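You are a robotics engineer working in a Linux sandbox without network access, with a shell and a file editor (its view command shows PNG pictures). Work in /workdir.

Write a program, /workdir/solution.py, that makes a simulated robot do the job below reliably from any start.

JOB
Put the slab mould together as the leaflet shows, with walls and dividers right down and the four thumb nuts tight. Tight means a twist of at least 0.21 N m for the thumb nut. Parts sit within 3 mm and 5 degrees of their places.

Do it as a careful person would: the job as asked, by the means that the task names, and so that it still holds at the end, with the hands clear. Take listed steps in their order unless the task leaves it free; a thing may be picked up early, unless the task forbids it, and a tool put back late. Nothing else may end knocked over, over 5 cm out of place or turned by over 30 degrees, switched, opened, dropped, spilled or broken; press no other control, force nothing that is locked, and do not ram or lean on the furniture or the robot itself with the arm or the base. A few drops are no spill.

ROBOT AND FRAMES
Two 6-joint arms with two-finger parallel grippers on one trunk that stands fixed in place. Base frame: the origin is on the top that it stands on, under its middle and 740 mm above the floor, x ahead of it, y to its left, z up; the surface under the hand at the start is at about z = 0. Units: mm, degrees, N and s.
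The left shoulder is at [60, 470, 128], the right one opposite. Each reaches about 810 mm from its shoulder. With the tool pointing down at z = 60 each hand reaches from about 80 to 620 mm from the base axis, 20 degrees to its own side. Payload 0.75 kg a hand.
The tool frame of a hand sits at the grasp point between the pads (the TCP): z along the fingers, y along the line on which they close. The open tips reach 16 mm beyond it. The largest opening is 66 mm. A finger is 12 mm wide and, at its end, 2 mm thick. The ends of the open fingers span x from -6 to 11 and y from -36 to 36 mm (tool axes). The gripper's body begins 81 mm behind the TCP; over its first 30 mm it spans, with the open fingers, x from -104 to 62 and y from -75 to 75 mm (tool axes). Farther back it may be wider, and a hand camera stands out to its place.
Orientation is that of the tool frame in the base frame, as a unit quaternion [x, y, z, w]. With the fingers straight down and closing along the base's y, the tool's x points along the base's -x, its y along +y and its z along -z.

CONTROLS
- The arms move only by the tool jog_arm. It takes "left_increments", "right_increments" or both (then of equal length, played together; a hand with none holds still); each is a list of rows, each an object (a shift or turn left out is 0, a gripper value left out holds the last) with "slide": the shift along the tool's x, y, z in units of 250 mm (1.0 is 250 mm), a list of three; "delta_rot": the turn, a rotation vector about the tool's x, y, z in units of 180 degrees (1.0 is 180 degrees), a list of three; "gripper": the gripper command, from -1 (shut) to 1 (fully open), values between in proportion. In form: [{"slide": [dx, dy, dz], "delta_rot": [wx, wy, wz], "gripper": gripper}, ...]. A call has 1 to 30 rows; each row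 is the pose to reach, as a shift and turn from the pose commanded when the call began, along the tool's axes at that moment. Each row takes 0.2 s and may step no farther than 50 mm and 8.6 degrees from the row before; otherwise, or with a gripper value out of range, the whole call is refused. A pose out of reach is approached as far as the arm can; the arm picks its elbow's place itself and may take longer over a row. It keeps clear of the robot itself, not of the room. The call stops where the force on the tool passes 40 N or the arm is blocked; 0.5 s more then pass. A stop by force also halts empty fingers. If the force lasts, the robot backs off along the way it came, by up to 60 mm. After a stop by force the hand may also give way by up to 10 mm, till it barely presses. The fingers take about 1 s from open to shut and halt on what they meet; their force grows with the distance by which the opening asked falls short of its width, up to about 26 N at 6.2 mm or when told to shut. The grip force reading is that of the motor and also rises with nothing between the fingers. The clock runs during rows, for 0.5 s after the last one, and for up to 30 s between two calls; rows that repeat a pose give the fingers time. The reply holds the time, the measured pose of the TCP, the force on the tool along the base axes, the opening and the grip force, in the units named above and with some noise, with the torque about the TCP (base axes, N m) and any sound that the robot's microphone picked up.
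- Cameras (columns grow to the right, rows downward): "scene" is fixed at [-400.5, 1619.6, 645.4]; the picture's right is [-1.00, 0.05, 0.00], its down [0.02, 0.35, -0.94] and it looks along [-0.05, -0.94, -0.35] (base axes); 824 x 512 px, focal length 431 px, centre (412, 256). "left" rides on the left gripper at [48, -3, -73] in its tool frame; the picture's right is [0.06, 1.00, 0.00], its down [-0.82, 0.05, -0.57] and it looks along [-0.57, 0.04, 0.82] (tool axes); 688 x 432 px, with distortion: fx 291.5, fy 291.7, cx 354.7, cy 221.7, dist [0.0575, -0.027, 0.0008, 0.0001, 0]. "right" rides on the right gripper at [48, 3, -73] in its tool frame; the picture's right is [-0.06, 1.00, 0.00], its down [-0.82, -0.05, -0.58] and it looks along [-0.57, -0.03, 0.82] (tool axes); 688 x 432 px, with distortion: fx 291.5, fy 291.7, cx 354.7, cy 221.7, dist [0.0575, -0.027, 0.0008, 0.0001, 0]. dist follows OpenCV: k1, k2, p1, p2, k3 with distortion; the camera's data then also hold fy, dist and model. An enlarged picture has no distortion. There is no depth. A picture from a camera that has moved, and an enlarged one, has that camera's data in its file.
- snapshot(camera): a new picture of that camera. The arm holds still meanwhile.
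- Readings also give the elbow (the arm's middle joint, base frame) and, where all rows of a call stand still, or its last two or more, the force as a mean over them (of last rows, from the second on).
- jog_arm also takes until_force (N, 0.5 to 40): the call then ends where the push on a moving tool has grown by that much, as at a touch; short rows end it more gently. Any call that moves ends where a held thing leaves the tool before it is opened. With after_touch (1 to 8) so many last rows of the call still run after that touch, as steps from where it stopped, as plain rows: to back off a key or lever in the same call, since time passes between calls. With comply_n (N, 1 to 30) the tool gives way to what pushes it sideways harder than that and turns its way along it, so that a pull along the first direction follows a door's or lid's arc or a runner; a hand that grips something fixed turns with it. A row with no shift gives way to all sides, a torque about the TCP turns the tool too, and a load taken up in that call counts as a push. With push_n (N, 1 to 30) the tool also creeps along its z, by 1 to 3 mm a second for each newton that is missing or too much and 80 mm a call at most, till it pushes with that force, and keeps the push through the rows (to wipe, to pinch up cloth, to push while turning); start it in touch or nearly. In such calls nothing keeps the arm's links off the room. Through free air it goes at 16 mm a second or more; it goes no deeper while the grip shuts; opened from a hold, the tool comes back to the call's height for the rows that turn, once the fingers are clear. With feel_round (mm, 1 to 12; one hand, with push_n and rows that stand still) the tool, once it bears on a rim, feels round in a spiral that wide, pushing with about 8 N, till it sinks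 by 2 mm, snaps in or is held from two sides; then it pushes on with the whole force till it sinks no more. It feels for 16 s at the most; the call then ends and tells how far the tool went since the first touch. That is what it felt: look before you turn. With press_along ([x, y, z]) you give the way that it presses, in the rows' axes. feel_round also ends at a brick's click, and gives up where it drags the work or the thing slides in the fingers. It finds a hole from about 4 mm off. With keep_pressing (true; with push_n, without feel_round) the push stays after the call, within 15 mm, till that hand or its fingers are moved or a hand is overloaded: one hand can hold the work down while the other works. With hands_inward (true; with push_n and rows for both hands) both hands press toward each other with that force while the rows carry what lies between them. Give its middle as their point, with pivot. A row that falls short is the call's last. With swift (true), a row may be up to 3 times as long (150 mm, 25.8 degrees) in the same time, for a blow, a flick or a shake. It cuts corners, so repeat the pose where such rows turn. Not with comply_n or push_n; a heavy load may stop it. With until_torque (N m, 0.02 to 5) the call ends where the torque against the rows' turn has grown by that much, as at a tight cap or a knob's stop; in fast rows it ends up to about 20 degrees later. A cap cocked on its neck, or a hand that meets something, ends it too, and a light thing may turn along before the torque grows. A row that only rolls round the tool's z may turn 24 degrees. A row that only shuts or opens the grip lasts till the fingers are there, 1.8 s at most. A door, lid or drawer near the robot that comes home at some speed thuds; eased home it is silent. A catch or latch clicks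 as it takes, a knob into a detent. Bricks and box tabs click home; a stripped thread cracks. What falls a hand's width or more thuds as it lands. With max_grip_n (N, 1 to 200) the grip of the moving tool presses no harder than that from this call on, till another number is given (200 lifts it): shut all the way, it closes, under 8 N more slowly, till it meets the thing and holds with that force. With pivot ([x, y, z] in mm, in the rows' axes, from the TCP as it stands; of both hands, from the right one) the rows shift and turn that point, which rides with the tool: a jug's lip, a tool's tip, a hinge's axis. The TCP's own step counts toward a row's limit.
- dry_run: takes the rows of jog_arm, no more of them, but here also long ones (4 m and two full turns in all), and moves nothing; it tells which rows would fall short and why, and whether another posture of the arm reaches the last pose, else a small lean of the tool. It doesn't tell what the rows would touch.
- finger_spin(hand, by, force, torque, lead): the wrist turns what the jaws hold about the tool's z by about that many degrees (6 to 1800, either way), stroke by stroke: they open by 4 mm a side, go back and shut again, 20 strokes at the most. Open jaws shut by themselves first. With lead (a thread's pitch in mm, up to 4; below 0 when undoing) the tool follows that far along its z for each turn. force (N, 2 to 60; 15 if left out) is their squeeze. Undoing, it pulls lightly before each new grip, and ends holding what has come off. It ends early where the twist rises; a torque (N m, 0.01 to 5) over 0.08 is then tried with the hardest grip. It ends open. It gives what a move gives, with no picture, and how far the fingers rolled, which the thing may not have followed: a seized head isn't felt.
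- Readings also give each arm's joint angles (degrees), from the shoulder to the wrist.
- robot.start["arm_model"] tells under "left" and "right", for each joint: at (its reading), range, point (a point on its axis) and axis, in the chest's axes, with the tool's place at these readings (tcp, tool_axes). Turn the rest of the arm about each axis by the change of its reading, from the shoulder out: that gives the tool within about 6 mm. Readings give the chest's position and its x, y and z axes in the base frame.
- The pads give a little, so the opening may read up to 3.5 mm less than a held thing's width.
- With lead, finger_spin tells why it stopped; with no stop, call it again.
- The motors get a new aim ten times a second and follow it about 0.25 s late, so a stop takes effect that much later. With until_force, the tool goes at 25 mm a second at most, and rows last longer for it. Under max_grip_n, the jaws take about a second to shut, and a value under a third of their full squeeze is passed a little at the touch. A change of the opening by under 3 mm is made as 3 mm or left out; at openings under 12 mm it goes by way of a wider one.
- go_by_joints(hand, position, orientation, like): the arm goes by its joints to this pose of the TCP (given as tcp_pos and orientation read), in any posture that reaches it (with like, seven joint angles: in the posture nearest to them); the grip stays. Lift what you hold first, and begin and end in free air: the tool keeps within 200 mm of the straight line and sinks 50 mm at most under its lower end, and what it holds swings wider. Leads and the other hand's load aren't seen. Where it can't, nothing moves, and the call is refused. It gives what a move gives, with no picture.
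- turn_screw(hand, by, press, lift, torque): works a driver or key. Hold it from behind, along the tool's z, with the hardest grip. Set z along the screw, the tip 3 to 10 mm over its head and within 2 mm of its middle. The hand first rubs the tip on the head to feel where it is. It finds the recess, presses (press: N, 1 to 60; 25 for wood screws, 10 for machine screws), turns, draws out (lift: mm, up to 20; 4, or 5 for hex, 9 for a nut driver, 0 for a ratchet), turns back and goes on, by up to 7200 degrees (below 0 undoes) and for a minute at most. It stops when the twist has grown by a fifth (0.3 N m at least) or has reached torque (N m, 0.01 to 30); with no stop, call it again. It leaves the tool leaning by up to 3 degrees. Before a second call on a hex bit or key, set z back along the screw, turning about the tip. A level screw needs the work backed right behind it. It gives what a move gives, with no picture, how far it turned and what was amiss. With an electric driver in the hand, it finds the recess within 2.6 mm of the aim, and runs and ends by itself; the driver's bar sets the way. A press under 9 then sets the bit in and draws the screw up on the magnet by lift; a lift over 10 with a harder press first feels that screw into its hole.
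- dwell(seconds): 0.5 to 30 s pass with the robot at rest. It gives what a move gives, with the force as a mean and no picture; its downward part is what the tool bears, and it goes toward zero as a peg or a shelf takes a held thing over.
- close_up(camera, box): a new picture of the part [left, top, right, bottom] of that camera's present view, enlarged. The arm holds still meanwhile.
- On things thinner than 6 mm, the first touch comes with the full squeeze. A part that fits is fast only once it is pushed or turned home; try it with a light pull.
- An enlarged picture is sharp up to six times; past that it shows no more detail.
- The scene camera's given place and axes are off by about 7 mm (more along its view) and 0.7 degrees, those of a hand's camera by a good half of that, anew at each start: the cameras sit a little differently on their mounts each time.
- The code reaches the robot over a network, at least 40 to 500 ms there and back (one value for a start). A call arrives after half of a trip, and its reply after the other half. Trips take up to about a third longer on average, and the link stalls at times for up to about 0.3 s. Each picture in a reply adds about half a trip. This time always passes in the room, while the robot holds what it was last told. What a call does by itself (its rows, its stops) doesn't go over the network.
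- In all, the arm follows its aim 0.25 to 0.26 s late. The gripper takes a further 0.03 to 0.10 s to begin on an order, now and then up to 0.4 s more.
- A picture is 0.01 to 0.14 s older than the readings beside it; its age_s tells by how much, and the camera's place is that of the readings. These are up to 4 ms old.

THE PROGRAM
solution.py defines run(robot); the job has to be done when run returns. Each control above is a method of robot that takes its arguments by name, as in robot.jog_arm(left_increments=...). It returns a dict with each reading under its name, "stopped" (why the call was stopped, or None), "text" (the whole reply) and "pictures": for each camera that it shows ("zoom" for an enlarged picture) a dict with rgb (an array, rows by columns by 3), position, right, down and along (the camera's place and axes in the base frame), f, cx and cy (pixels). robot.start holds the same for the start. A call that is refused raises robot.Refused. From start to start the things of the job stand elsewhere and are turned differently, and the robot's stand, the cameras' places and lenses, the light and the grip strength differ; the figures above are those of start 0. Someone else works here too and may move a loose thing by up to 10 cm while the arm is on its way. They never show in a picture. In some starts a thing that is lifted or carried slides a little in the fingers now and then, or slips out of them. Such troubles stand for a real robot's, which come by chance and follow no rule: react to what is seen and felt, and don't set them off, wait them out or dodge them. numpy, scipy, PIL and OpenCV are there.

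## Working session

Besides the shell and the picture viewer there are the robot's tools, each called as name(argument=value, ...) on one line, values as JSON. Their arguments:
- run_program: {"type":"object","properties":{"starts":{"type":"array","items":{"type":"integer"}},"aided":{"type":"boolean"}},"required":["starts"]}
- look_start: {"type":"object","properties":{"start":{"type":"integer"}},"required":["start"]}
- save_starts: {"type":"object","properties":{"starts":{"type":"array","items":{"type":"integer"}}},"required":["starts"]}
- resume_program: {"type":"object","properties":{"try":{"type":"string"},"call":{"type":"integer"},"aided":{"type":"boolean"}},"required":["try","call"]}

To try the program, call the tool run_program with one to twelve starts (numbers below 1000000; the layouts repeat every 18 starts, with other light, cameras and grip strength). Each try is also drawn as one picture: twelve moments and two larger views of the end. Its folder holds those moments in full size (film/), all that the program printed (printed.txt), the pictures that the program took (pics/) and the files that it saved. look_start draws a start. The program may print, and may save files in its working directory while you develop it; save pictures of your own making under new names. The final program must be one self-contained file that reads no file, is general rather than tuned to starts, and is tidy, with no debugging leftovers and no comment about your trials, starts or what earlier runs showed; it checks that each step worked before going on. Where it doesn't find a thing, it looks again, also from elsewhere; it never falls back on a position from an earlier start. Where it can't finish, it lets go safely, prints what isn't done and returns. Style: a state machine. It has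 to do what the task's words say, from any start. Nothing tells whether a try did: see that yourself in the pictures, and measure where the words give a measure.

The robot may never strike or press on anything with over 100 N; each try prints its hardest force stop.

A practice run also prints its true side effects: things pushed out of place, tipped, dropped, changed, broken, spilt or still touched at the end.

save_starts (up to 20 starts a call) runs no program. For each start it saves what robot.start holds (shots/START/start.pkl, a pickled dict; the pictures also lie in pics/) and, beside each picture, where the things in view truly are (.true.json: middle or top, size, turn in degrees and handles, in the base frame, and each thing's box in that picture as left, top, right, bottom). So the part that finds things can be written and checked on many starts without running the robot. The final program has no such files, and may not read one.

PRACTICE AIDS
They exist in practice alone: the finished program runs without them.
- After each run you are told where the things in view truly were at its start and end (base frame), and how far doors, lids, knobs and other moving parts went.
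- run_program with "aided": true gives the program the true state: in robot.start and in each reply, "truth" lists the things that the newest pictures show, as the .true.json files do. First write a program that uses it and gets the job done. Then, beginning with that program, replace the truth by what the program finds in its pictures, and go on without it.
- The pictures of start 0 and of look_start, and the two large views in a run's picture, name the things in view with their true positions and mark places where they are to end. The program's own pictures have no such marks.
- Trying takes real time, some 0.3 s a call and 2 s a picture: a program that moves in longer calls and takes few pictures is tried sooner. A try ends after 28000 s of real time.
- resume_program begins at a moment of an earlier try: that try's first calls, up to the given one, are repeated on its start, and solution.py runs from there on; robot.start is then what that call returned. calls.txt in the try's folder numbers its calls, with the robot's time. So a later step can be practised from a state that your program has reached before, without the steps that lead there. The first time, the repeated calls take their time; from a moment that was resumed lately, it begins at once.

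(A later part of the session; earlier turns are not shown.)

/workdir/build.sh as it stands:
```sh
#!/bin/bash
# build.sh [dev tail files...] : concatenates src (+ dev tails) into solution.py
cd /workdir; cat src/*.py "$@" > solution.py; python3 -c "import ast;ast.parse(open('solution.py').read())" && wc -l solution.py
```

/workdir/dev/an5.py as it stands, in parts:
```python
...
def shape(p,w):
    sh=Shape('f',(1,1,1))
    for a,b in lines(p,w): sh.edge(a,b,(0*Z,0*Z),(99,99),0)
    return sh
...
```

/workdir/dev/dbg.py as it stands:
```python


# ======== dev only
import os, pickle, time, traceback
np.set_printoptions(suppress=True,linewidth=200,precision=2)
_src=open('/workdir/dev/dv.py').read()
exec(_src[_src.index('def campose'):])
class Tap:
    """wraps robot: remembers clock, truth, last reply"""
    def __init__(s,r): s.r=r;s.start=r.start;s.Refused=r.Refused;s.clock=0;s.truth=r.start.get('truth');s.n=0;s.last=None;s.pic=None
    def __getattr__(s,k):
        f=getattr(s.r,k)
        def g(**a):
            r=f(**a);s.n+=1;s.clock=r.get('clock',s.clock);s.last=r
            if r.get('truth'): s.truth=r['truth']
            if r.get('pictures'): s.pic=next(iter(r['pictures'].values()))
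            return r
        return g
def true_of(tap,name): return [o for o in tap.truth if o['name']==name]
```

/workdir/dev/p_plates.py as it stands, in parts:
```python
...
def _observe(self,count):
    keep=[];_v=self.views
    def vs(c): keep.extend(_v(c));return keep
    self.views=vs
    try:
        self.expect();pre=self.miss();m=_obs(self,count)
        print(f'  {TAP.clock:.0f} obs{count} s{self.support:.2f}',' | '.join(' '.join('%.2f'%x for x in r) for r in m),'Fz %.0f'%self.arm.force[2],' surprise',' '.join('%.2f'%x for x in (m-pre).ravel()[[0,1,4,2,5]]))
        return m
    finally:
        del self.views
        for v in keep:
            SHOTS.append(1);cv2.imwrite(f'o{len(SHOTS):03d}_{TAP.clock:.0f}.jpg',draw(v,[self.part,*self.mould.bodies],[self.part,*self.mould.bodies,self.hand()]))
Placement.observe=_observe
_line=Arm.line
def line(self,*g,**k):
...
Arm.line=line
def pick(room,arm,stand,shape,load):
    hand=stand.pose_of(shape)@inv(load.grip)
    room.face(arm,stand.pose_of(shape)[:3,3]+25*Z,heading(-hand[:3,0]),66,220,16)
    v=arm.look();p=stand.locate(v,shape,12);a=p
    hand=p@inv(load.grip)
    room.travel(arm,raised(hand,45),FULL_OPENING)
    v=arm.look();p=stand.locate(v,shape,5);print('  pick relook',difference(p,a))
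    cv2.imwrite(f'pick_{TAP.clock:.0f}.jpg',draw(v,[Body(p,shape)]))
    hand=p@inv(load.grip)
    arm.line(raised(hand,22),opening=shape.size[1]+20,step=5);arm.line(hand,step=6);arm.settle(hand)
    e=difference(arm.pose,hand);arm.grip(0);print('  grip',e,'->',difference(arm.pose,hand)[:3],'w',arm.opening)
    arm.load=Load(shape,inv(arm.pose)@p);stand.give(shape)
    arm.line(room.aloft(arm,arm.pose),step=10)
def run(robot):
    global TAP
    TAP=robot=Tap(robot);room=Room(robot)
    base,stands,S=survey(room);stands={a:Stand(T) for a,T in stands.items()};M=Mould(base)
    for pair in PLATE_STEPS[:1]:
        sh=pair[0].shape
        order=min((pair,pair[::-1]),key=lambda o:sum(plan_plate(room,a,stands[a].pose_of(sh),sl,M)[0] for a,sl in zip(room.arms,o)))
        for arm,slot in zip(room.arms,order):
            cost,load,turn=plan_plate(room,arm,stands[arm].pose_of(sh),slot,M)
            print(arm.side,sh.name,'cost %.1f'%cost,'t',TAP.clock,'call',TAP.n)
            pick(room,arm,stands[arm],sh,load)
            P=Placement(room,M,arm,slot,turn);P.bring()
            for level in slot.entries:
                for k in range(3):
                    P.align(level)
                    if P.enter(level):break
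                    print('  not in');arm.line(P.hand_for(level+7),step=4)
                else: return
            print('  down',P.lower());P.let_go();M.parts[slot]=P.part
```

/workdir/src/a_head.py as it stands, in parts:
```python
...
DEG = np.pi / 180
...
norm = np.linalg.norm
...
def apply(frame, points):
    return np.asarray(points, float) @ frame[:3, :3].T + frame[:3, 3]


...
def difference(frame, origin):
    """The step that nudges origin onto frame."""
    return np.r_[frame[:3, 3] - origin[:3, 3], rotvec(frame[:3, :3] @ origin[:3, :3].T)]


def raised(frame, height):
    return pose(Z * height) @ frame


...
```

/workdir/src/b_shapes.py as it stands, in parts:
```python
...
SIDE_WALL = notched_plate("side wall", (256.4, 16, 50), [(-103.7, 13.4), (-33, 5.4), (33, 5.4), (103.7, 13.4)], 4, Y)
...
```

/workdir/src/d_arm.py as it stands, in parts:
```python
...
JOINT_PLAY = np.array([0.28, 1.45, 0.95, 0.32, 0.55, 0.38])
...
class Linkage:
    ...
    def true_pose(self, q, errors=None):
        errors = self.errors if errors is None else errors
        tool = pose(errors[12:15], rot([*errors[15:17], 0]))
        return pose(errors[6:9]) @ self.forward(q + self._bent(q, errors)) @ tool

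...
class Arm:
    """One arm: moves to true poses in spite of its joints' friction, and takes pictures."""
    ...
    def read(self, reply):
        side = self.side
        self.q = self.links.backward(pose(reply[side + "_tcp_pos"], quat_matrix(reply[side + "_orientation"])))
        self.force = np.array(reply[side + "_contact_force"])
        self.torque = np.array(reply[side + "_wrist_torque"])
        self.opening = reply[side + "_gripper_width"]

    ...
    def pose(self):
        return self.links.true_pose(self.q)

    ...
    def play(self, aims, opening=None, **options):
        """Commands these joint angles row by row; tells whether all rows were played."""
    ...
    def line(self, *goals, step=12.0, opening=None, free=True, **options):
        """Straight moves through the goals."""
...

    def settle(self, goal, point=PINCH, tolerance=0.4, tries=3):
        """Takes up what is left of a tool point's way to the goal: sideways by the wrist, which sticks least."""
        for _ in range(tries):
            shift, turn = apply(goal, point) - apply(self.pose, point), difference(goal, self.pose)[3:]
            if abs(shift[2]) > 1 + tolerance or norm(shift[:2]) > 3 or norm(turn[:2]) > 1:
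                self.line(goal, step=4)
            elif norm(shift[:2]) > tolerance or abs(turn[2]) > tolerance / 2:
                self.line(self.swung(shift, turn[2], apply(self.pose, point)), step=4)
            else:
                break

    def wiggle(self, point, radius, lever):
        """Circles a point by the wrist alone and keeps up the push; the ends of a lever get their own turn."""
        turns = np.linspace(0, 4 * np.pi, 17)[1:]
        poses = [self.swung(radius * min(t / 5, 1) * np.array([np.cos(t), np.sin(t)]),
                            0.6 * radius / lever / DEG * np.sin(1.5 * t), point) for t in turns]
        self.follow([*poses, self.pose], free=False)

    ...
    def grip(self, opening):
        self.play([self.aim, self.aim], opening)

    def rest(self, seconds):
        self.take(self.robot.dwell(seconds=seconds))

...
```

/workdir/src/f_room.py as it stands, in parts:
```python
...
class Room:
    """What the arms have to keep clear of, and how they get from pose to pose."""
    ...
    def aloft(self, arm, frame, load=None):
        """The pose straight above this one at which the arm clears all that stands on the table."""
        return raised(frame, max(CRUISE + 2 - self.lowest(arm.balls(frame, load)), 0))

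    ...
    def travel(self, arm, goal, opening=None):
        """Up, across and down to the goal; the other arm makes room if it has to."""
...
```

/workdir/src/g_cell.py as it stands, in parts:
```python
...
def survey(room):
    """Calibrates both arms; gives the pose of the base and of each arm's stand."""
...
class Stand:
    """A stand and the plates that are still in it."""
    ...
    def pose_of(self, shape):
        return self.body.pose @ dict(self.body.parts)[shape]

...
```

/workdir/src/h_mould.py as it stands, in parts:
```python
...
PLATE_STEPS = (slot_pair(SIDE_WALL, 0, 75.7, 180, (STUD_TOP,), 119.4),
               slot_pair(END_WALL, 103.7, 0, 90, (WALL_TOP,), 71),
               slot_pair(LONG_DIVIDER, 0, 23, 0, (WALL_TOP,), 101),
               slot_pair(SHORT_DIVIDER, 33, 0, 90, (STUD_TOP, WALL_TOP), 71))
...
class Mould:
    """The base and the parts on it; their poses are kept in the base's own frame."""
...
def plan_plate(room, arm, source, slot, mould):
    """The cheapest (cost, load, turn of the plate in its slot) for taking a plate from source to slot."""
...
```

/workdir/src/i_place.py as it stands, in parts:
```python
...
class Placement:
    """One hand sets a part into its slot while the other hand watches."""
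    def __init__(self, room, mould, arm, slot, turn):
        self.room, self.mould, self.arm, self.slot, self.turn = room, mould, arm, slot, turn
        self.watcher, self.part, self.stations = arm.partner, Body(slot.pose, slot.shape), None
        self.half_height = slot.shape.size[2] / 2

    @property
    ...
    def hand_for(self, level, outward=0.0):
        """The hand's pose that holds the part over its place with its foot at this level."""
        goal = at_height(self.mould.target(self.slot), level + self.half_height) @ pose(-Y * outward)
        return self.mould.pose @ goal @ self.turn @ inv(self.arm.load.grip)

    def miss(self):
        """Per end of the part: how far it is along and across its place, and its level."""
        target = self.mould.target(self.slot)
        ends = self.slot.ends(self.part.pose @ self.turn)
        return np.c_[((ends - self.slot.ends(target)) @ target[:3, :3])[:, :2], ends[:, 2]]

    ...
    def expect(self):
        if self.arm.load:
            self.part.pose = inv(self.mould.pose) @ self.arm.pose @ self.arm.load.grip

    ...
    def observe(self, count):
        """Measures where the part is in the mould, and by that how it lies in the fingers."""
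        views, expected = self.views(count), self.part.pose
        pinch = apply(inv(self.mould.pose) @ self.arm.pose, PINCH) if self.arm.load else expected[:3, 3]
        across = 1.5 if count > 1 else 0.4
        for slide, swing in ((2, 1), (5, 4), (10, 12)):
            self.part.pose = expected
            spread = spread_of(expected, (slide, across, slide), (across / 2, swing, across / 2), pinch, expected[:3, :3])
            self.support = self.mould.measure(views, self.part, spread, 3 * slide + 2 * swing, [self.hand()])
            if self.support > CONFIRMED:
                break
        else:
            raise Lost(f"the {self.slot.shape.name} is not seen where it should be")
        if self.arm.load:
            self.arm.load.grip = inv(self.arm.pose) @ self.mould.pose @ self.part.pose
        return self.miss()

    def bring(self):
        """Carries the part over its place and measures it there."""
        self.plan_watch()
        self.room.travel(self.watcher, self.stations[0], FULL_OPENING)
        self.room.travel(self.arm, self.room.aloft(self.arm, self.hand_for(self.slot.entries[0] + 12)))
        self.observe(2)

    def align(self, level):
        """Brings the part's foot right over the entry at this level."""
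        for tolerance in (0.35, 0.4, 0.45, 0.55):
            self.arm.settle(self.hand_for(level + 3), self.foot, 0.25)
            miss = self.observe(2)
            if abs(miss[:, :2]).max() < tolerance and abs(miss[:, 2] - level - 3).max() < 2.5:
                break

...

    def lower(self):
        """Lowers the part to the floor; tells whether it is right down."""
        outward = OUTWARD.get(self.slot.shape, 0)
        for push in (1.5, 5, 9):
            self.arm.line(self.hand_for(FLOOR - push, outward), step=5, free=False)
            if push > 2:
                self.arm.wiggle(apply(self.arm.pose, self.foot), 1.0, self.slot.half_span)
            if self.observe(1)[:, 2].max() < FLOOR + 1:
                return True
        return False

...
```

```bash
cd /workdir; head -c 9000 runs/008_start0/printed.txt | sed 's/  */ /g'
```

```text
left side wall cost 0.0 t 58.3 call 26
 pick relook [ 0.32 -0.69 0.25 0.08 -0.09 -0.19]
 grip [-0.15 0.09 -1.37 -0.15 0.21 0.25] -> [-0.15 0.19 -1.47] w 15.4
 91 obs2 s0.96 -1.62 -2.21 97.91 | -1.62 -2.07 98.13 Fz -2 surprise -0.33 -0.51 0.48 -0.44 -0.58
 line [ 1.3 -0.03 -0.24] dq want [-0.31 -0.33 3.02 1.18 -3.69 -0.57] got [-0.31 -0.04 2.63 0.95 -3.44 -0.55] lag [-0.23 -1.51 0.57 0.47 -0.47 -0.29]
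 line [ 0.89 0.27 -0.32] dq want [ 0. -0. 0. 0.24 0.19 -0.03] got [ 0.02 -0.08 0.18 -0. -0.1 0.02] lag [-0.25 -1.43 0.39 0.71 0.37 -0.34]
 line [ 0.8 0.78 -0. ] dq want [ 0. -0. 0. 0.21 0.08 -0.02] got [-0.03 0.05 -0.07 0.01 0.19 -0.04] lag [-0.21 -1.47 0.46 0.85 0.15 -0.33]
 100 obs2 s0.96 -0.61 -0.96 84.81 | -0.61 -0.99 84.56 Fz -4 surprise -0.01 -0.07 0.00 0.57 -0.14
 line [0.32 0.81 0.08] dq want [ 0. -0. 0. 0.27 -0.03 -0.05] got [ 0.05 -0.06 0.07 -0. -0.01 0.05] lag [-0.27 -1.28 0.24 1.05 0.15 -0.4 ]
 line [-0.7 -0.19 -0.08] dq want [ 0. -0. 0. 0.18 -0.1 -0.03] got [-0.05 -0.04 0.08 0.41 -0.13 -0.02] lag [-0.22 -1.24 0.16 0.75 -0.37 -0.41]
 line [-0.3 -0.68 0.1 ] dq want [-0. -0. 0. -0.16 -0.07 -0.08] got [ 0. -0.02 0.01 -0. -0.15 -0.11] lag [-0.22 -1.22 0.15 0.28 -0.29 -0.3 ]
 108 obs2 s0.96 0.01 0.25 85.25 | 0.01 0.58 85.49 Fz -2 surprise -0.12 -0.49 -0.15 0.41 0.71
 line [-0.01 -0.3 0.09] dq want [-0. -0. 0. -0.08 0.06 -0.06] got [ 0.03 -0.07 0.09 -0.09 -0.09 -0.07] lag [-0.21 -1.02 0.01 0.35 0.41 -0.3 ]
 line [-0.01 -0.21 0.1 ] dq want [ 0. 0. 0. -0.05 0.05 0.04] got [-0.01 -0.02 0.01 0. 0.01 -0.01] lag [-0.2 -1. -0. 0.3 0.35 0.13]
 114 obs2 s0.97 0.05 -0.16 86.03 | 0.05 0.17 85.65 Fz -1 surprise 0.09 -0.44 0.04 0.36 0.20
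 line [ 0.41 -0.06 -1.15] dq want [ 0. 0.4 1.18 0. -1.58 -0.02] got [-0.03 0.51 1.24 -0. -1.75 0.09] lag [-0.18 0.13 0.5 0.31 -0.07 -0.11]
 117 obs1 s0.98 0.14 -0.86 75.49 | 0.13 0.25 74.93 Fz 3 surprise 0.49 -0.35 -0.18 -0.37 -0.53
 121 obs1 s0.93 0.44 -0.17 20.33 | 0.44 -0.46 20.11 Fz 12 surprise -0.71 -0.39 -0.55 0.74 -0.08
 down True
 129 obs2 s0.95 0.48 -0.54 20.06 | 0.48 -0.64 19.99 Fz -6 surprise 0.04 -0.37 -0.18 -0.27 -0.12
right side wall cost 0.0 t 129.1 call 69
 pick relook [ 0.54 -0.86 0.12 -0.43 0.09 -0.06]
 grip [ 0.72 0.11 0.01 0.57 -0.12 -0.05] -> [ 1.03 -0.06 0.34] w 15.4
 162 obs2 s0.97 2.37 0.68 98.04 | 2.35 -1.22 101.15 Fz -6 surprise 0.54 -0.45 -0.38 -0.95 -0.80
 line [-0.18 -0.7 -4.07] dq want [-0.25 -1.07 4.59 1.04 -4.64 -0.7 ] got [-0.18 -0.66 4.66 0.87 -4.64 -1.02] lag [-0.29 -1.63 0.57 0.54 -0.55 -0.01]
 line [0.7 2.37 1.28] dq want [-0.07 -0.42 -0.07 0.17 0. 0.32] got [-0.22 -0.54 -0.1 0.57 -0.49 0.66] lag [-0.14 -1.5 -0.35 0.13 -0.05 0.03]
 line [1.39 1. 3.02] dq want [ 0.15 0.12 0.03 -0.4 0.5 -0.35] got [ 0.19 -0.12 -0.15 -0.66 0.38 -0.43] lag [ 0.1 0.19 -0.17 0.07 0.12 -0.27]
 171 obs2 s0.97 0.40 1.02 87.44 | 0.39 1.74 88.94 Fz -3 surprise -0.72 0.02 0.14 0.21 0.14
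 line [-1.01 0.46 -0.96] dq want [-0.16 -0.09 0.77 0.33 -0.49 -0.01] got [ 0.02 0.08 0.66 0.24 -0.4 -0.02] lag [-0.35 -1.43 0.7 0.48 -0.52 -0.21]
 line [ 1.71 -1.93 -2.08] dq want [-0. 0. 0. -0.26 -0.01 0.22] got [-0.25 -0.03 0.45 -0.3 -0.29 0.1 ] lag [-0.09 -1.4 0.26 0.2 -0.24 0.22]
 line [-0.89 -0.41 -2.5 ] dq want [ 0.08 -0.14 -0.35 0.39 0.19 -0.09] got [-0.04 -0.04 -0.03 0.77 0.01 0. ] lag [ 0.11 -1.36 -0.56 0.14 0.22 -0.25]
 178 obs2 s0.98 -0.83 -0.24 83.86 | -0.83 -0.30 83.03 Fz -6 surprise -0.06 -0.15 0.82 0.48 1.42
 line [ 0.84 -0.42 0.48] dq want [ 0.02 0.12 -0.49 -0.22 0.42 0.03] got [-0.01 0.06 -0.5 -0.36 0.42 -0.42] lag [ 0.08 0.24 -0.37 -0.03 0.1 0.12]
 line [ 0.33 -0.17 -0.11] dq want [-0. 0. -0. 0.21 0.01 0.41] got [ 0.06 -0.02 0.05 -0. -0.04 0.63] lag [ 0.02 0.27 -0.42 0.5 0.16 -0.02]
 line [-1.3 0.21 -0.05] dq want [ 0. 0. 0. 0.09 -0. -0.15] got [-0.01 0.2 -0.32 0.38 0.41 -0.37] lag [ 0.03 0.07 -0.1 0.14 -0.25 -0.18]
 186 obs2 s0.97 -1.10 1.12 86.30 | -1.10 1.30 85.20 Fz 0 surprise 0.21 1.61 1.01 0.39 0.44
 line [ 1.02 -1.15 -0.15] dq want [ 0. 0. 0. -0.31 0.21 0.07] got [-0.02 -0.09 0.18 -0.6 0.16 0.48] lag [ 0. 0.11 -0.29 0.1 0.15 -0.22]
 line [1.03 1.19 0.19] dq want [ 0. 0. 0. 0.33 -0.13 -0.44] got [-0.01 0.12 -0.23 0.28 -0.26 -0.96] lag [ 0.02 -0.01 -0.06 0.48 -0.27 -0.08]
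 line [-2.2 -1.96 -0.18] dq want [-0. 0. -0. 0.08 0.36 0.5 ] got [ 0.04 -0.04 0.1 0.24 0.89 0.73] lag [-0.03 0.04 -0.16 0.32 -0.26 0.07]
 194 obs2 s0.97 -1.62 -1.11 86.89 | -1.63 -2.29 85.08 Fz -5 surprise 0.06 0.89 0.55 0.51 0.29
 line [0.82 0.81 0.02] dq want [ 0. 0.21 1.56 0. -1.76 -0. ] got [-0.07 0. 1.9 0.07 -2.36 -0.39] lag [ 0.06 0.39 0.24 0.21 -0.21 0.47]
 197 obs1 s0.97 -0.92 -0.88 76.15 | -0.92 -0.51 76.13 Fz 2 surprise 0.10 -0.10 0.14 -0.77 0.82
 200 obs1 s0.85 -0.02 0.76 20.27 | -0.02 0.54 21.03 Fz 6 surprise -0.51 0.32 0.10 0.30 -0.13
 207 obs1 s0.91 -0.11 0.98 20.18 | -0.11 1.35 20.29 Fz 6 surprise 0.14 -0.18 -0.50 -0.20 0.00
 down True
 215 obs2 s0.94 0.09 0.11 19.92 | 0.09 0.20 20.10 Fz -5 surprise 0.19 -0.87 -1.15 -0.26 -0.19
```

```bash
cd /workdir
sed -n '/^def pick/,/^def run/p' dev/p_plates.py | head -n -1 > dev/p_step.py; cat >> dev/p_step.py <<'E'
def run(robot):
    global TAP
    TAP=robot=Tap(robot);room=Room(robot)
    base,stands,S=survey(room);stands={a:Stand(T) for a,T in stands.items()};M=Mould(base)
    pair=PLATE_STEPS[0];sh=SIDE_WALL;arm=room.arms[1]
    slot=min(pair,key=lambda sl:plan_plate(room,arm,stands[arm].pose_of(sh),sl,M)[0])
    cost,load,turn=plan_plate(room,arm,stands[arm].pose_of(sh),slot,M)
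    pick(room,arm,stands[arm],sh,load)
    P=Placement(room,M,arm,slot,turn);P.bring();L=[]
    def rec(tag,see=False):
        r=robot.last;e=dict(tag=tag,t=r['clock'],aim=arm.aim.copy(),q=arm.q.copy(),J=r['right_joint angles'],pos=r['right_tcp_pos'],quat=r['right_orientation'],F=arm.force,M=arm.torque)
        if see:
            g=arm.load.grip.copy();P.expect();e['pre']=P.miss();e['miss']=P.observe(2);arm.load.grip=g
        L.append(e)
    for i in range(6): arm.rest(0.5);rec('rest',i in(0,5))
    for j,st in ((3,.17),(4,.17),(5,.17),(0,.12),(2,.3),(1,.4)):
        for k,d in enumerate([1]*5+[-1]*10+[1]*5):
            if j in(1,2): d=-d
            a=arm.aim.copy();a[j]+=d*st;arm.play([a]);rec(j)
            if k in(4,14):
                arm.rest(0.5);rec(('rest',j));arm.rest(0.5);rec(('rest',j),True)
    pickle.dump(L,open('step.pkl','wb'))
E
./build.sh dev/dbg.py dev/p_step.py
```

```text
1521 solution.py
```

run_program(starts=[0,13], aided=true)

```text
start 0: the program ran to its end; ended at 329 s after 234 calls; force stops 0; side effects: slab side1 is still touched; picture: runs/009_start0/film.png
truly, at the start (base frame, mm): mould base middle [304.0, 51.0, 41.0], turned 166.0 degrees; side wall middle [331.0, 419.0, 37.0], turned 174.0 degrees; end wall middle [326.0, 368.0, 37.0], turned 174.0 degrees; long divider middle [321.0, 324.0, 43.0], turned 174.0 degrees; short divider middle [317.0, 285.0, 43.0], turned 174.0 degrees; side wall middle [330.0, -262.0, 37.0], turned 0.0 degrees; end wall middle [330.0, -211.0, 37.0], turned 0.0 degrees; long divider middle [330.0, -167.0, 43.0], turned 0.0 degrees; short divider middle [330.0, -127.0, 43.0], turned 0.0 degrees; thumb nut middle [226.0, 464.0, 9.0], turned 49.0 degrees; thumb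 nut middle [296.0, -316.0, 21.0], turned 90.0 degrees; thumb nut middle [413.0, 456.0, 14.0], turned 82.0 degrees; thumb nut middle [360.0, -330.0, 21.0], turned -160.0 degrees; plate stand middle [330.0, -218.0, 13.0], turned -90.0 degrees; plate stand middle [326.0, 375.0, 13.0], turned -96.0 degrees; slab mould leaflet middle [594.0, 16.0, 133.0], turned -88.0 degrees
truly, at the end (base frame, mm): mould base middle [304.0, 51.0, 41.0], turned 166.0 degrees; side wall middle [331.0, 419.0, 37.0], turned 174.0 degrees; end wall middle [326.0, 368.0, 37.0], turned 174.0 degrees; long divider middle [321.0, 324.0, 43.0], turned 174.0 degrees; short divider middle [317.0, 285.0, 43.0], turned 174.0 degrees; side wall middle [286.0, -24.0, 111.0], turned -15.0 degrees; end wall middle [330.0, -212.0, 37.0], turned 0.0 degrees; long divider middle [330.0, -168.0, 43.0], turned 0.0 degrees; short divider middle [330.0, -128.0, 43.0], turned 0.0 degrees; thumb nut middle [226.0, 464.0, 9.0], turned 49.0 degrees; thumb nut middle [296.0, -317.0, 21.0], turned 90.0 degrees; thumb nut middle [413.0, 456.0, 14.0], turned 82.0 degrees; plate stand middle [330.0, -219.0, 13.0], turned -90.0 degrees; slab mould leaflet middle [594.0, 16.0, 133.0], turned -88.0 degrees; plate stand middle [326.0, 375.0, 13.0], turned -96.0 degrees
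  pick relook [-0.13 -1.08  0.16 -0.17  0.06  0.06]
  grip [-0.23  0.03 -1.18 -0.26  0.15 -0.09] -> [-0.72 -0.83 -1.42] w 15.7

start 13: the program ran to its end; ended at 358 s after 252 calls; force stops 0; side effects: slab side1 is still touched; picture: runs/009_start13/film.png
truly, at the start (base frame, mm): mould base middle [308.0, 13.0, 41.0], turned -94.0 degrees; side wall middle [327.0, 342.0, 37.0], turned 176.0 degrees; end wall middle [323.0, 291.0, 37.0], turned 176.0 degrees; long divider middle [320.0, 247.0, 43.0], turned 176.0 degrees; short divider middle [317.0, 208.0, 43.0], turned 176.0 degrees; side wall middle [334.0, -317.0, 37.0], turned -1.0 degrees; end wall middle [335.0, -266.0, 37.0], turned -1.0 degrees; long divider middle [336.0, -222.0, 43.0], turned -1.0 degrees; short divider middle [336.0, -182.0, 43.0], turned -1.0 degrees; thumb nut middle [300.0, 442.0, 14.0], turned -179.0 degrees; thumb nut middle [223.0, -368.0, 9.0], turned 164.0 degrees; thumb nut middle [365.0, 394.0, 21.0], turned 86.0 degrees; thumb nut middle [368.0, -371.0, 21.0], turned 89.0 degrees; plate stand middle [335.0, -273.0, 13.0], turned -91.0 degrees; plate stand middle [324.0, 298.0, 13.0], turned -94.0 degrees; slab mould leaflet middle [575.0, 21.0, 133.0], turned -83.0 degrees
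truly, at the end (base frame, mm): mould base middle [308.0, 13.0, 41.0], turned -94.0 degrees; side wall middle [327.0, 342.0, 37.0], turned 176.0 degrees; end wall middle [323.0, 291.0, 37.0], turned 176.0 degrees; long divider middle [320.0, 247.0, 43.0], turned 176.0 degrees; short divider middle [317.0, 208.0, 43.0], turned 176.0 degrees; side wall middle [231.0, 21.0, 109.0], turned -94.0 degrees; end wall middle [335.0, -266.0, 37.0], turned -1.0 degrees; long divider middle [336.0, -222.0, 43.0], turned -1.0 degrees; short divider middle [336.0, -182.0, 43.0], turned -1.0 degrees; thumb nut middle [300.0, 442.0, 14.0], turned -179.0 degrees; thumb nut middle [223.0, -368.0, 9.0], turned 164.0 degrees; thumb nut middle [365.0, 394.0, 21.0], turned 86.0 degrees; thumb nut middle [368.0, -371.0, 21.0], turned 89.0 degrees; plate stand middle [324.0, 298.0, 13.0], turned -94.0 degrees; plate stand middle [335.0, -273.0, 13.0], turned -91.0 degrees; slab mould leaflet middle [575.0, 21.0, 133.0], turned -83.0 degrees
  pick relook [-1.36  0.24  0.11  0.13  0.25  0.23]
  grip [ 1.21 -1.07 -0.04 -0.44 -0.04 -0.4 ] -> [ 1.39 -0.97  0.05] w 15.5
```

```bash
cd /workdir; cat > dev/t1.py <<'E'
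import pickle,numpy as np,glob
np.set_printoptions(suppress=True,linewidth=220,precision=2)
f=lambda v:' '.join('%5.2f'%x for x in v)
for p in sorted(glob.glob('runs/009*/step.pkl')):
    L=pickle.load(open(p,'rb'));print(p,L[0]['pos'],L[0]['quat'],L[0]['J'])
    print('rest sd',np.std([e['q'] for e in L[:6]],0),np.std([e['pos'] for e in L[:6]],0))
    for j in (3,4,5,0,2,1):
        E=[e for e in L if e['tag'] in(j,('rest',j))];q0=E[0]['q']
        print(j,'aim',f([e['aim'][j]-q0[j] for e in E]));print('  q  ',f([e['q'][j]-q0[j] for e in E]))
        print('  others max',f(np.abs([e['q']-q0 for e in E]).max(0)))
    for e in L:
        if 'miss' in e: print(e['tag'],'pre',f(e['pre'].ravel()[[0,1,4,2,5]]),' surprise',f((e['miss']-e['pre']).ravel()[[0,1,4,2,5]]))
E
python3 dev/t1.py
```

```text
runs/009_start0/step.pkl [287.8, -30.0, 148.5] [0.115, 0.993, -0.008, -0.022] [61.8, 30.1, 0.0, 61.7, 2.1, 90.0, 74.9]
rest sd [0.01 0.07 0.09 0.03 0.08 0.01] [0.04 0.09 0.13]
3 aim  0.22  0.39  0.56  0.73  0.90  0.90  0.90  0.73  0.56  0.39  0.22  0.05 -0.12 -0.29 -0.46 -0.63 -0.80 -0.80 -0.80 -0.63 -0.46 -0.29 -0.12  0.05
  q    0.00  0.11  0.11  0.62  0.62  0.62  0.62  0.62  0.62  0.26  0.26 -0.10 -0.10 -0.10 -0.47 -0.47 -0.87 -0.87 -0.87 -1.02 -0.87 -0.87 -0.40 -0.40
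  others max  0.07  0.63  1.00  1.02  0.46  0.20
4 aim  0.18  0.35  0.52  0.69  0.86  0.86  0.86  0.69  0.52  0.35  0.18  0.01 -0.16 -0.33 -0.50 -0.67 -0.84 -0.84 -0.84 -0.67 -0.50 -0.33 -0.16  0.01
  q    0.00  0.23  0.33  0.29  0.55  0.52  0.66  0.56  0.64  0.30  0.34  0.16 -0.15 -0.11 -0.02 -0.56 -0.66 -0.69 -0.71 -0.68 -0.70 -0.44 -0.31 -0.34
  others max  0.05  0.15  0.56  0.37  0.71  0.16
5 aim  0.14  0.31  0.48  0.65  0.82  0.82  0.82  0.65  0.48  0.31  0.14 -0.03 -0.20 -0.37 -0.54 -0.71 -0.88 -0.88 -0.88 -0.71 -0.54 -0.37 -0.20 -0.03
  q    0.00  0.25  0.25  0.25  0.48  0.47  0.47  0.56  0.56  0.57  0.06  0.06  0.05 -0.15 -0.37 -0.37 -0.74 -0.73 -0.73 -0.84 -0.84 -0.40 -0.40 -0.39
  others max  0.06  0.08  0.23  0.25  0.21  0.84
0 aim  0.14  0.26  0.38  0.50  0.62  0.62  0.62  0.50  0.38  0.26  0.14  0.02 -0.10 -0.22 -0.34 -0.46 -0.58 -0.58 -0.58 -0.46 -0.34 -0.22 -0.10  0.02
  q    0.00  0.05  0.22  0.31  0.49  0.51  0.51  0.54  0.50  0.50  0.39  0.27  0.07 -0.04 -0.28 -0.31 -0.27 -0.28 -0.28 -0.31 -0.31 -0.34 -0.34 -0.30
  others max  0.54  0.11  0.21  0.22  0.16  0.58
2 aim  0.01 -0.29 -0.59 -0.89 -1.19 -1.19 -1.19 -0.89 -0.59 -0.29  0.01  0.31  0.61  0.91  1.21  1.51  1.81  1.81  1.81  1.51  1.21  0.91  0.61  0.31
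  q    0.00 -0.34 -0.76 -0.95 -1.66 -1.68 -1.72 -1.02 -0.83 -0.63 -0.43  0.11  0.61  0.77  1.02  1.48  1.77  1.86  1.78  1.55  1.40  1.20  0.94  0.92
  others max  0.29  0.14  1.86  0.23  0.53  0.23
1 aim -0.59 -0.99 -1.39 -1.79 -2.19 -2.19 -2.19 -1.79 -1.39 -0.99 -0.59 -0.19  0.21  0.61  1.01  1.41  1.81  1.81  1.81  1.41  1.01  0.61  0.21 -0.19
  q    0.00  0.01  0.02 -0.26 -0.57 -0.57 -0.64 -0.84 -0.77 -0.88 -0.83 -0.46 -0.34  0.08  0.29  0.88  1.43  1.45  1.45  1.68  1.70  1.67  1.64  1.60
  others max  0.07  1.70  0.79  0.19  0.60  0.11
rest pre  0.64 -2.55 -3.44 99.19 100.11  surprise -0.03  0.30  0.22 -0.08 -0.01
rest pre  0.50 -2.46 -3.37 99.08 99.59  surprise  0.13  0.41  0.10 -0.16  0.06
('rest', 3) pre -2.77 -0.16 -0.79 102.06 98.78  surprise  0.16  0.61 -0.06 -0.29  0.09
('rest', 3) pre  3.64 -0.83 -1.84 98.63 101.36  surprise  0.28  0.23 -0.39 -0.48 -0.22
('rest', 4) pre  0.16 -4.19 -4.78 97.59 96.92  surprise -0.08  0.17 -0.61 -0.37  0.08
('rest', 4) pre  1.12  2.99  2.00 98.70 99.01  surprise  0.07  0.35 -0.55 -0.49 -0.23
('rest', 5) pre -0.03  0.98 -2.02 98.74 98.03  surprise  0.23  0.32 -0.54 -0.52 -0.27
('rest', 5) pre  1.27 -1.73  0.18 97.71 97.93  surprise -0.03  0.46 -0.57  0.12  0.11
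('rest', 0) pre -3.59 -0.38  0.52 97.94 97.66  surprise -0.05  0.72 -0.44 -0.00  0.02
('rest', 0) pre  3.34  0.02 -2.39 97.31 97.10  surprise  0.11  0.43 -0.71 -0.08 -0.10
('rest', 2) pre  3.06  6.28  4.09 107.95 108.88  surprise -0.02  0.10 -0.45 -0.35 -0.10
('rest', 2) pre -0.12 -5.58 -7.97 90.88 89.55  surprise -0.20 -0.03 -0.86 -0.07 -0.36
('rest', 1) pre  0.40 -0.68 -2.71 103.90 103.94  surprise  0.29  0.62 -1.20  0.95  0.44
('rest', 1) pre  0.20 -0.75 -3.11 84.62 82.81  surprise  0.05  0.25 -0.64 -0.12 -0.26
runs/009_start13/step.pkl [230.6, 21.6, 148.8] [-0.671, 0.741, 0.01, -0.011] [70.2, 35.5, 0.0, 52.4, 1.6, 92.7, -14.0]
rest sd [0.01 0.09 0.12 0.02 0.1  0.01] [0.04 0.11 0.24]
3 aim  0.30  0.47  0.64  0.81  0.98  0.98  0.98  0.81  0.64  0.47  0.30  0.13 -0.04 -0.21 -0.38 -0.55 -0.72 -0.72 -0.72 -0.55 -0.38 -0.21 -0.04  0.13
  q    0.00 -0.05  0.21  0.21  0.47  0.47  0.47  0.47  0.47  0.47  0.47 -0.36 -0.36 -0.36 -0.36 -0.97 -0.97 -0.97 -0.97 -0.97 -0.71 -0.71 -0.56 -0.40
  others max  0.08  0.14  0.48  0.97  0.42  0.06
4 aim -0.29 -0.12  0.05  0.22  0.39  0.39  0.39  0.22  0.05 -0.12 -0.29 -0.46 -0.63 -0.80 -0.97 -1.14 -1.31 -1.31 -1.31 -1.14 -0.97 -0.80 -0.63 -0.46
  q    0.00 -0.02  0.57  0.43  0.41  0.56  0.52  0.62  0.62  0.41  0.26  0.24 -0.41 -0.41 -0.48 -0.65 -0.63 -0.68 -0.64 -0.66 -0.85 -0.12 -0.09 -0.32
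  others max  0.06  0.16  0.38  0.30  0.85  0.06
5 aim  0.22  0.39  0.56  0.73  0.90  0.90  0.90  0.73  0.56  0.39  0.22  0.05 -0.12 -0.29 -0.46 -0.63 -0.80 -0.80 -0.80 -0.63 -0.46 -0.29 -0.12  0.05
  q    0.00  0.32  0.32  0.72  0.72  0.72  0.72  0.74  0.75  0.66  0.50  0.49  0.12  0.17 -0.16 -0.12 -0.40 -0.40 -0.38 -0.53 -0.53 -0.12 -0.12 -0.13
  others max  0.04  0.18  0.48  0.15  0.25  0.75
0 aim  0.06  0.18  0.30  0.42  0.54  0.54  0.54  0.42  0.30  0.18  0.06 -0.06 -0.18 -0.30 -0.42 -0.54 -0.66 -0.66 -0.66 -0.54 -0.42 -0.30 -0.18 -0.06
  q    0.00  0.12  0.22  0.33  0.36  0.37  0.37  0.40  0.38  0.40  0.29  0.12  0.02 -0.04 -0.27 -0.32 -0.52 -0.53 -0.54 -0.54 -0.54 -0.50 -0.36 -0.18
  others max  0.54  0.28  0.73  0.21  0.59  0.41
2 aim  0.35  0.05 -0.25 -0.55 -0.85 -0.85 -0.85 -0.55 -0.25  0.05  0.35  0.65  0.95  1.25  1.55  1.85  2.15  2.15  2.15  1.85  1.55  1.25  0.95  0.65
  q    0.00 -0.02 -0.71 -1.26 -1.83 -1.90 -2.00 -1.53 -1.52 -0.52 -0.49 -0.28  0.20  0.64  1.03  1.61  1.82  1.83  1.89  1.11  1.32  1.17  0.93  0.23
  others max  0.14  0.29  2.00  0.13  0.60  0.35
1 aim -1.29 -1.69 -2.09 -2.49 -2.89 -2.89 -2.89 -2.49 -2.09 -1.69 -1.29 -0.89 -0.49 -0.09  0.31  0.71  1.11  1.11  1.11  0.71  0.31 -0.09 -0.49 -0.89
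  q    0.00 -0.09 -0.12 -0.49 -0.88 -0.85 -1.01 -1.18 -1.28 -1.18 -1.28 -1.13 -0.56 -0.07  0.76  0.86  1.05  1.11  1.11  1.16  1.26  1.29  1.07  0.97
  others max  0.10  1.29  0.38  0.22  0.57  0.10
rest pre -2.12 -0.27 -0.66 97.46 99.92  surprise -0.39 -0.09 -0.02 -0.28 -0.20
rest pre -2.28 -0.18 -0.58 96.43 99.56  surprise -0.42 -0.63 -0.39 -0.17 -0.49
('rest', 3) pre -2.72 -2.03 -2.41 95.48 98.36  surprise -0.26 -0.18 -0.37 -0.31 -0.24
('rest', 3) pre -1.33  3.39  3.02 93.04 97.41  surprise -0.31 -0.37 -0.49 -0.10 -0.23
('rest', 4) pre  0.50 -0.17 -0.56 92.13 98.32  surprise -0.21 -0.07 -0.43 -0.15 -0.18
('rest', 4) pre -4.80  0.95  0.62 94.96 96.05  surprise -0.64  0.01 -0.51  0.03 -0.29
('rest', 5) pre -2.80  1.84 -1.53 92.36 95.45  surprise -0.06 -0.14 -0.36 -0.01  0.01
('rest', 5) pre -2.03 -0.67  0.71 92.67 96.16  surprise -0.40 -0.16 -0.15  0.15  0.08
('rest', 0) pre -2.88 -4.13 -3.46 94.27 97.72  surprise -0.69 -1.05 -0.69  0.30 -0.10
('rest', 0) pre -0.89  5.40  3.08 91.33 94.85  surprise -0.38 -0.15 -0.44  0.51  0.41
('rest', 2) pre -8.39  3.17  1.98 107.60 104.60  surprise -0.31 -0.50 -0.67 -0.16 -0.21
('rest', 2) pre  3.51 -0.63 -2.83 81.18 90.45  surprise -0.38 -0.57 -0.74  1.46 -0.94
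('rest', 1) pre -2.39  0.43  0.03 102.31 102.70  surprise -0.84 -2.17 -1.26  3.13 -0.45
('rest', 1) pre -1.79  0.12 -0.14 80.54 88.77  surprise -0.77 -0.63 -0.75  1.67 -1.97
```

```bash
cd /workdir
python3 - <<'E'
p='/workdir/src/d_arm.py';s=open(p).read()
a=s.index('    def settle(self');b=s.index('    def wiggle(')
s=s[:a]+'''    def slopes(self, point):
        """How a tool point shifts, and the hand turns about the vertical, per degree of each joint."""
        frames = [self.links.true_pose(self.q + 0.1 * step) @ pose(point) for step in np.eye(6)]
        return 10 * np.array([difference(frame, self.pose @ pose(point))[[0, 1, 2, 5]] for frame in frames]).T

    def steer(self, goal, point, lever, tolerance=0.3, tries=8):
        """Lines a tool point up so that dip() brings it to the goal; gives the miss at the ends of a lever.

        Small steps only make a joint stick and jump, so each correction takes a run-up from one side.
        """
        joints, run_up = [0, 1, 4, 5], np.array([0.5, 0, 1.0, 0.9])
        lag = (self.rest_lag + JOINT_PLAY / 3)[joints]
        for attempt in range(tries + 1):
            slopes = self.slopes(point)[:, joints] * [[1], [1], [1], [lever * DEG]]
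            way = difference(goal @ pose(point), self.pose @ pose(point))[[0, 1, 2, 5]] * (1, 1, 1, lever * DEG)
            step = np.linalg.solve(slopes, way) * (run_up > 0)
            left = slopes @ step
            miss = norm(left[:2]) + abs(left[3]) / 2
            if miss < tolerance * (1 + attempt / 6) or attempt == tries:
                return miss
            effect = norm(slopes, axis=0) * abs(step)
            moving = effect >= max(effect.max() / 2, tolerance / 3)
            aims = np.tile(self.aim, (5, 1))
            aims[:, joints] = np.where(moving, self.q[joints] + step + lag, self.aim[joints])
            aims[:, joints] -= np.outer((1, 1, 0.5, 0, 0), run_up * moving)
            self.play(list(aims))
            lag = np.where(moving, lag + 0.7 * ((self.aim - self.q)[joints] - lag), lag)

    def dip(self, point, depth):
        """Lowers a tool point by the shoulder alone, which moves smoothly while the other joints stay put."""
        end = self.aim.copy()
        end[1] = self.q[1] - depth / self.slopes(point)[2, 1] + self.rest_lag[1] + JOINT_PLAY[1] / 2
        self.play(list(np.linspace(self.aim, end, 3 + int(depth / 2))[1:]))

'''+s[b:]
open(p,'w').write(s)
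p='/workdir/src/i_place.py';s=open(p).read()
a=s.index('    def align(self');b=s.index('    def lower(self')
s=s[:a]+'''    def hover(self, level):
        """Brings the part's foot a little above the entry at this level, coming from higher up."""
        arm = self.arm
        for _ in range(3):
            goal = self.hand_for(level + 4.5)
            way = difference(goal @ pose(self.foot), arm.pose @ pose(self.foot))
            if norm(way[:2]) < 2.5 and abs(way[2]) < 2 and norm(way[3:5]) < 0.9:
                break
            arm.line(*([raised(goal, 6)] if way[2] > -4 else []), goal, step=4)

    def enter(self, level):
        """Lowers the part into the entry at this level; tells whether both its ends went in."""
        arm, slot = self.arm, self.slot
        self.hover(level)
        self.observe(2)
        arm.steer(self.hand_for(level), self.foot, slot.half_span)
        arm.dip(self.foot, apply(arm.pose, self.foot)[2] - apply(self.hand_for(level - 2), self.foot)[2])
        arm.line(self.hand_for(level - 6), step=2, free=False)
        for radius in (0, 1.5, 3):
            if radius:
                arm.wiggle(apply(arm.pose, self.foot), radius, slot.half_span)
            if self.observe(1)[:, 2].max() < level - 2.5:
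                return True
        return False

'''+s[b:]
s=s.replace('''        self.room.travel(self.arm, self.room.aloft(self.arm, self.hand_for(self.slot.entries[0] + 12)))
        self.observe(2)''','''        self.room.travel(self.arm, self.room.aloft(self.arm, self.hand_for(self.slot.entries[0] + 12)))
        self.observe(1)''').replace("across = 1.5 if count > 1 else 0.4","across = 1.5 if count > 1 or not self.measured else 0.4").replace("        self.half_height = slot.shape.size[2] / 2\n","        self.half_height, self.measured = slot.shape.size[2] / 2, False\n").replace('''        if self.arm.load:
            self.arm.load.grip =''','''        self.measured = True
        if self.arm.load:
            self.arm.load.grip =''')
open(p,'w').write(s)
p='/workdir/dev/p_plates.py';s=open(p).read()
a=s.index('_line=Arm.line');b=s.index('def pick(')
s=s[:a]+'''_steer=Arm.steer
def steer(self,*a,**k):
    n=TAP.n;r=_steer(self,*a,**k);print('  steer %.2f in %d'%(r,TAP.n-n));return r
Arm.steer=steer
'''+s[b:]
s=s.replace("arm.settle(hand)","").replace("PLATE_STEPS[:1]","PLATE_STEPS").replace("                    P.align(level)\n","").replace(";arm.line(P.hand_for(level+7),step=4)","")
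s=s.replace(";print('  pick relook',difference(p,a))","").replace("print('  grip',e,'->',difference(arm.pose,hand)[:3],'w',arm.opening)","print('  grip',e[:3],'w',arm.opening)")
s=s.replace("' '.join('%.2f'%x for x in r) for r in m","' '.join('%.1f'%x for x in r) for r in m").replace("' surprise',' '.join('%.2f'%x","'su',' '.join('%.1f'%x")
open(p,'w').write(s)
E
./build.sh dev/dbg.py dev/p_plates.py
```

```text
1566 solution.py
```

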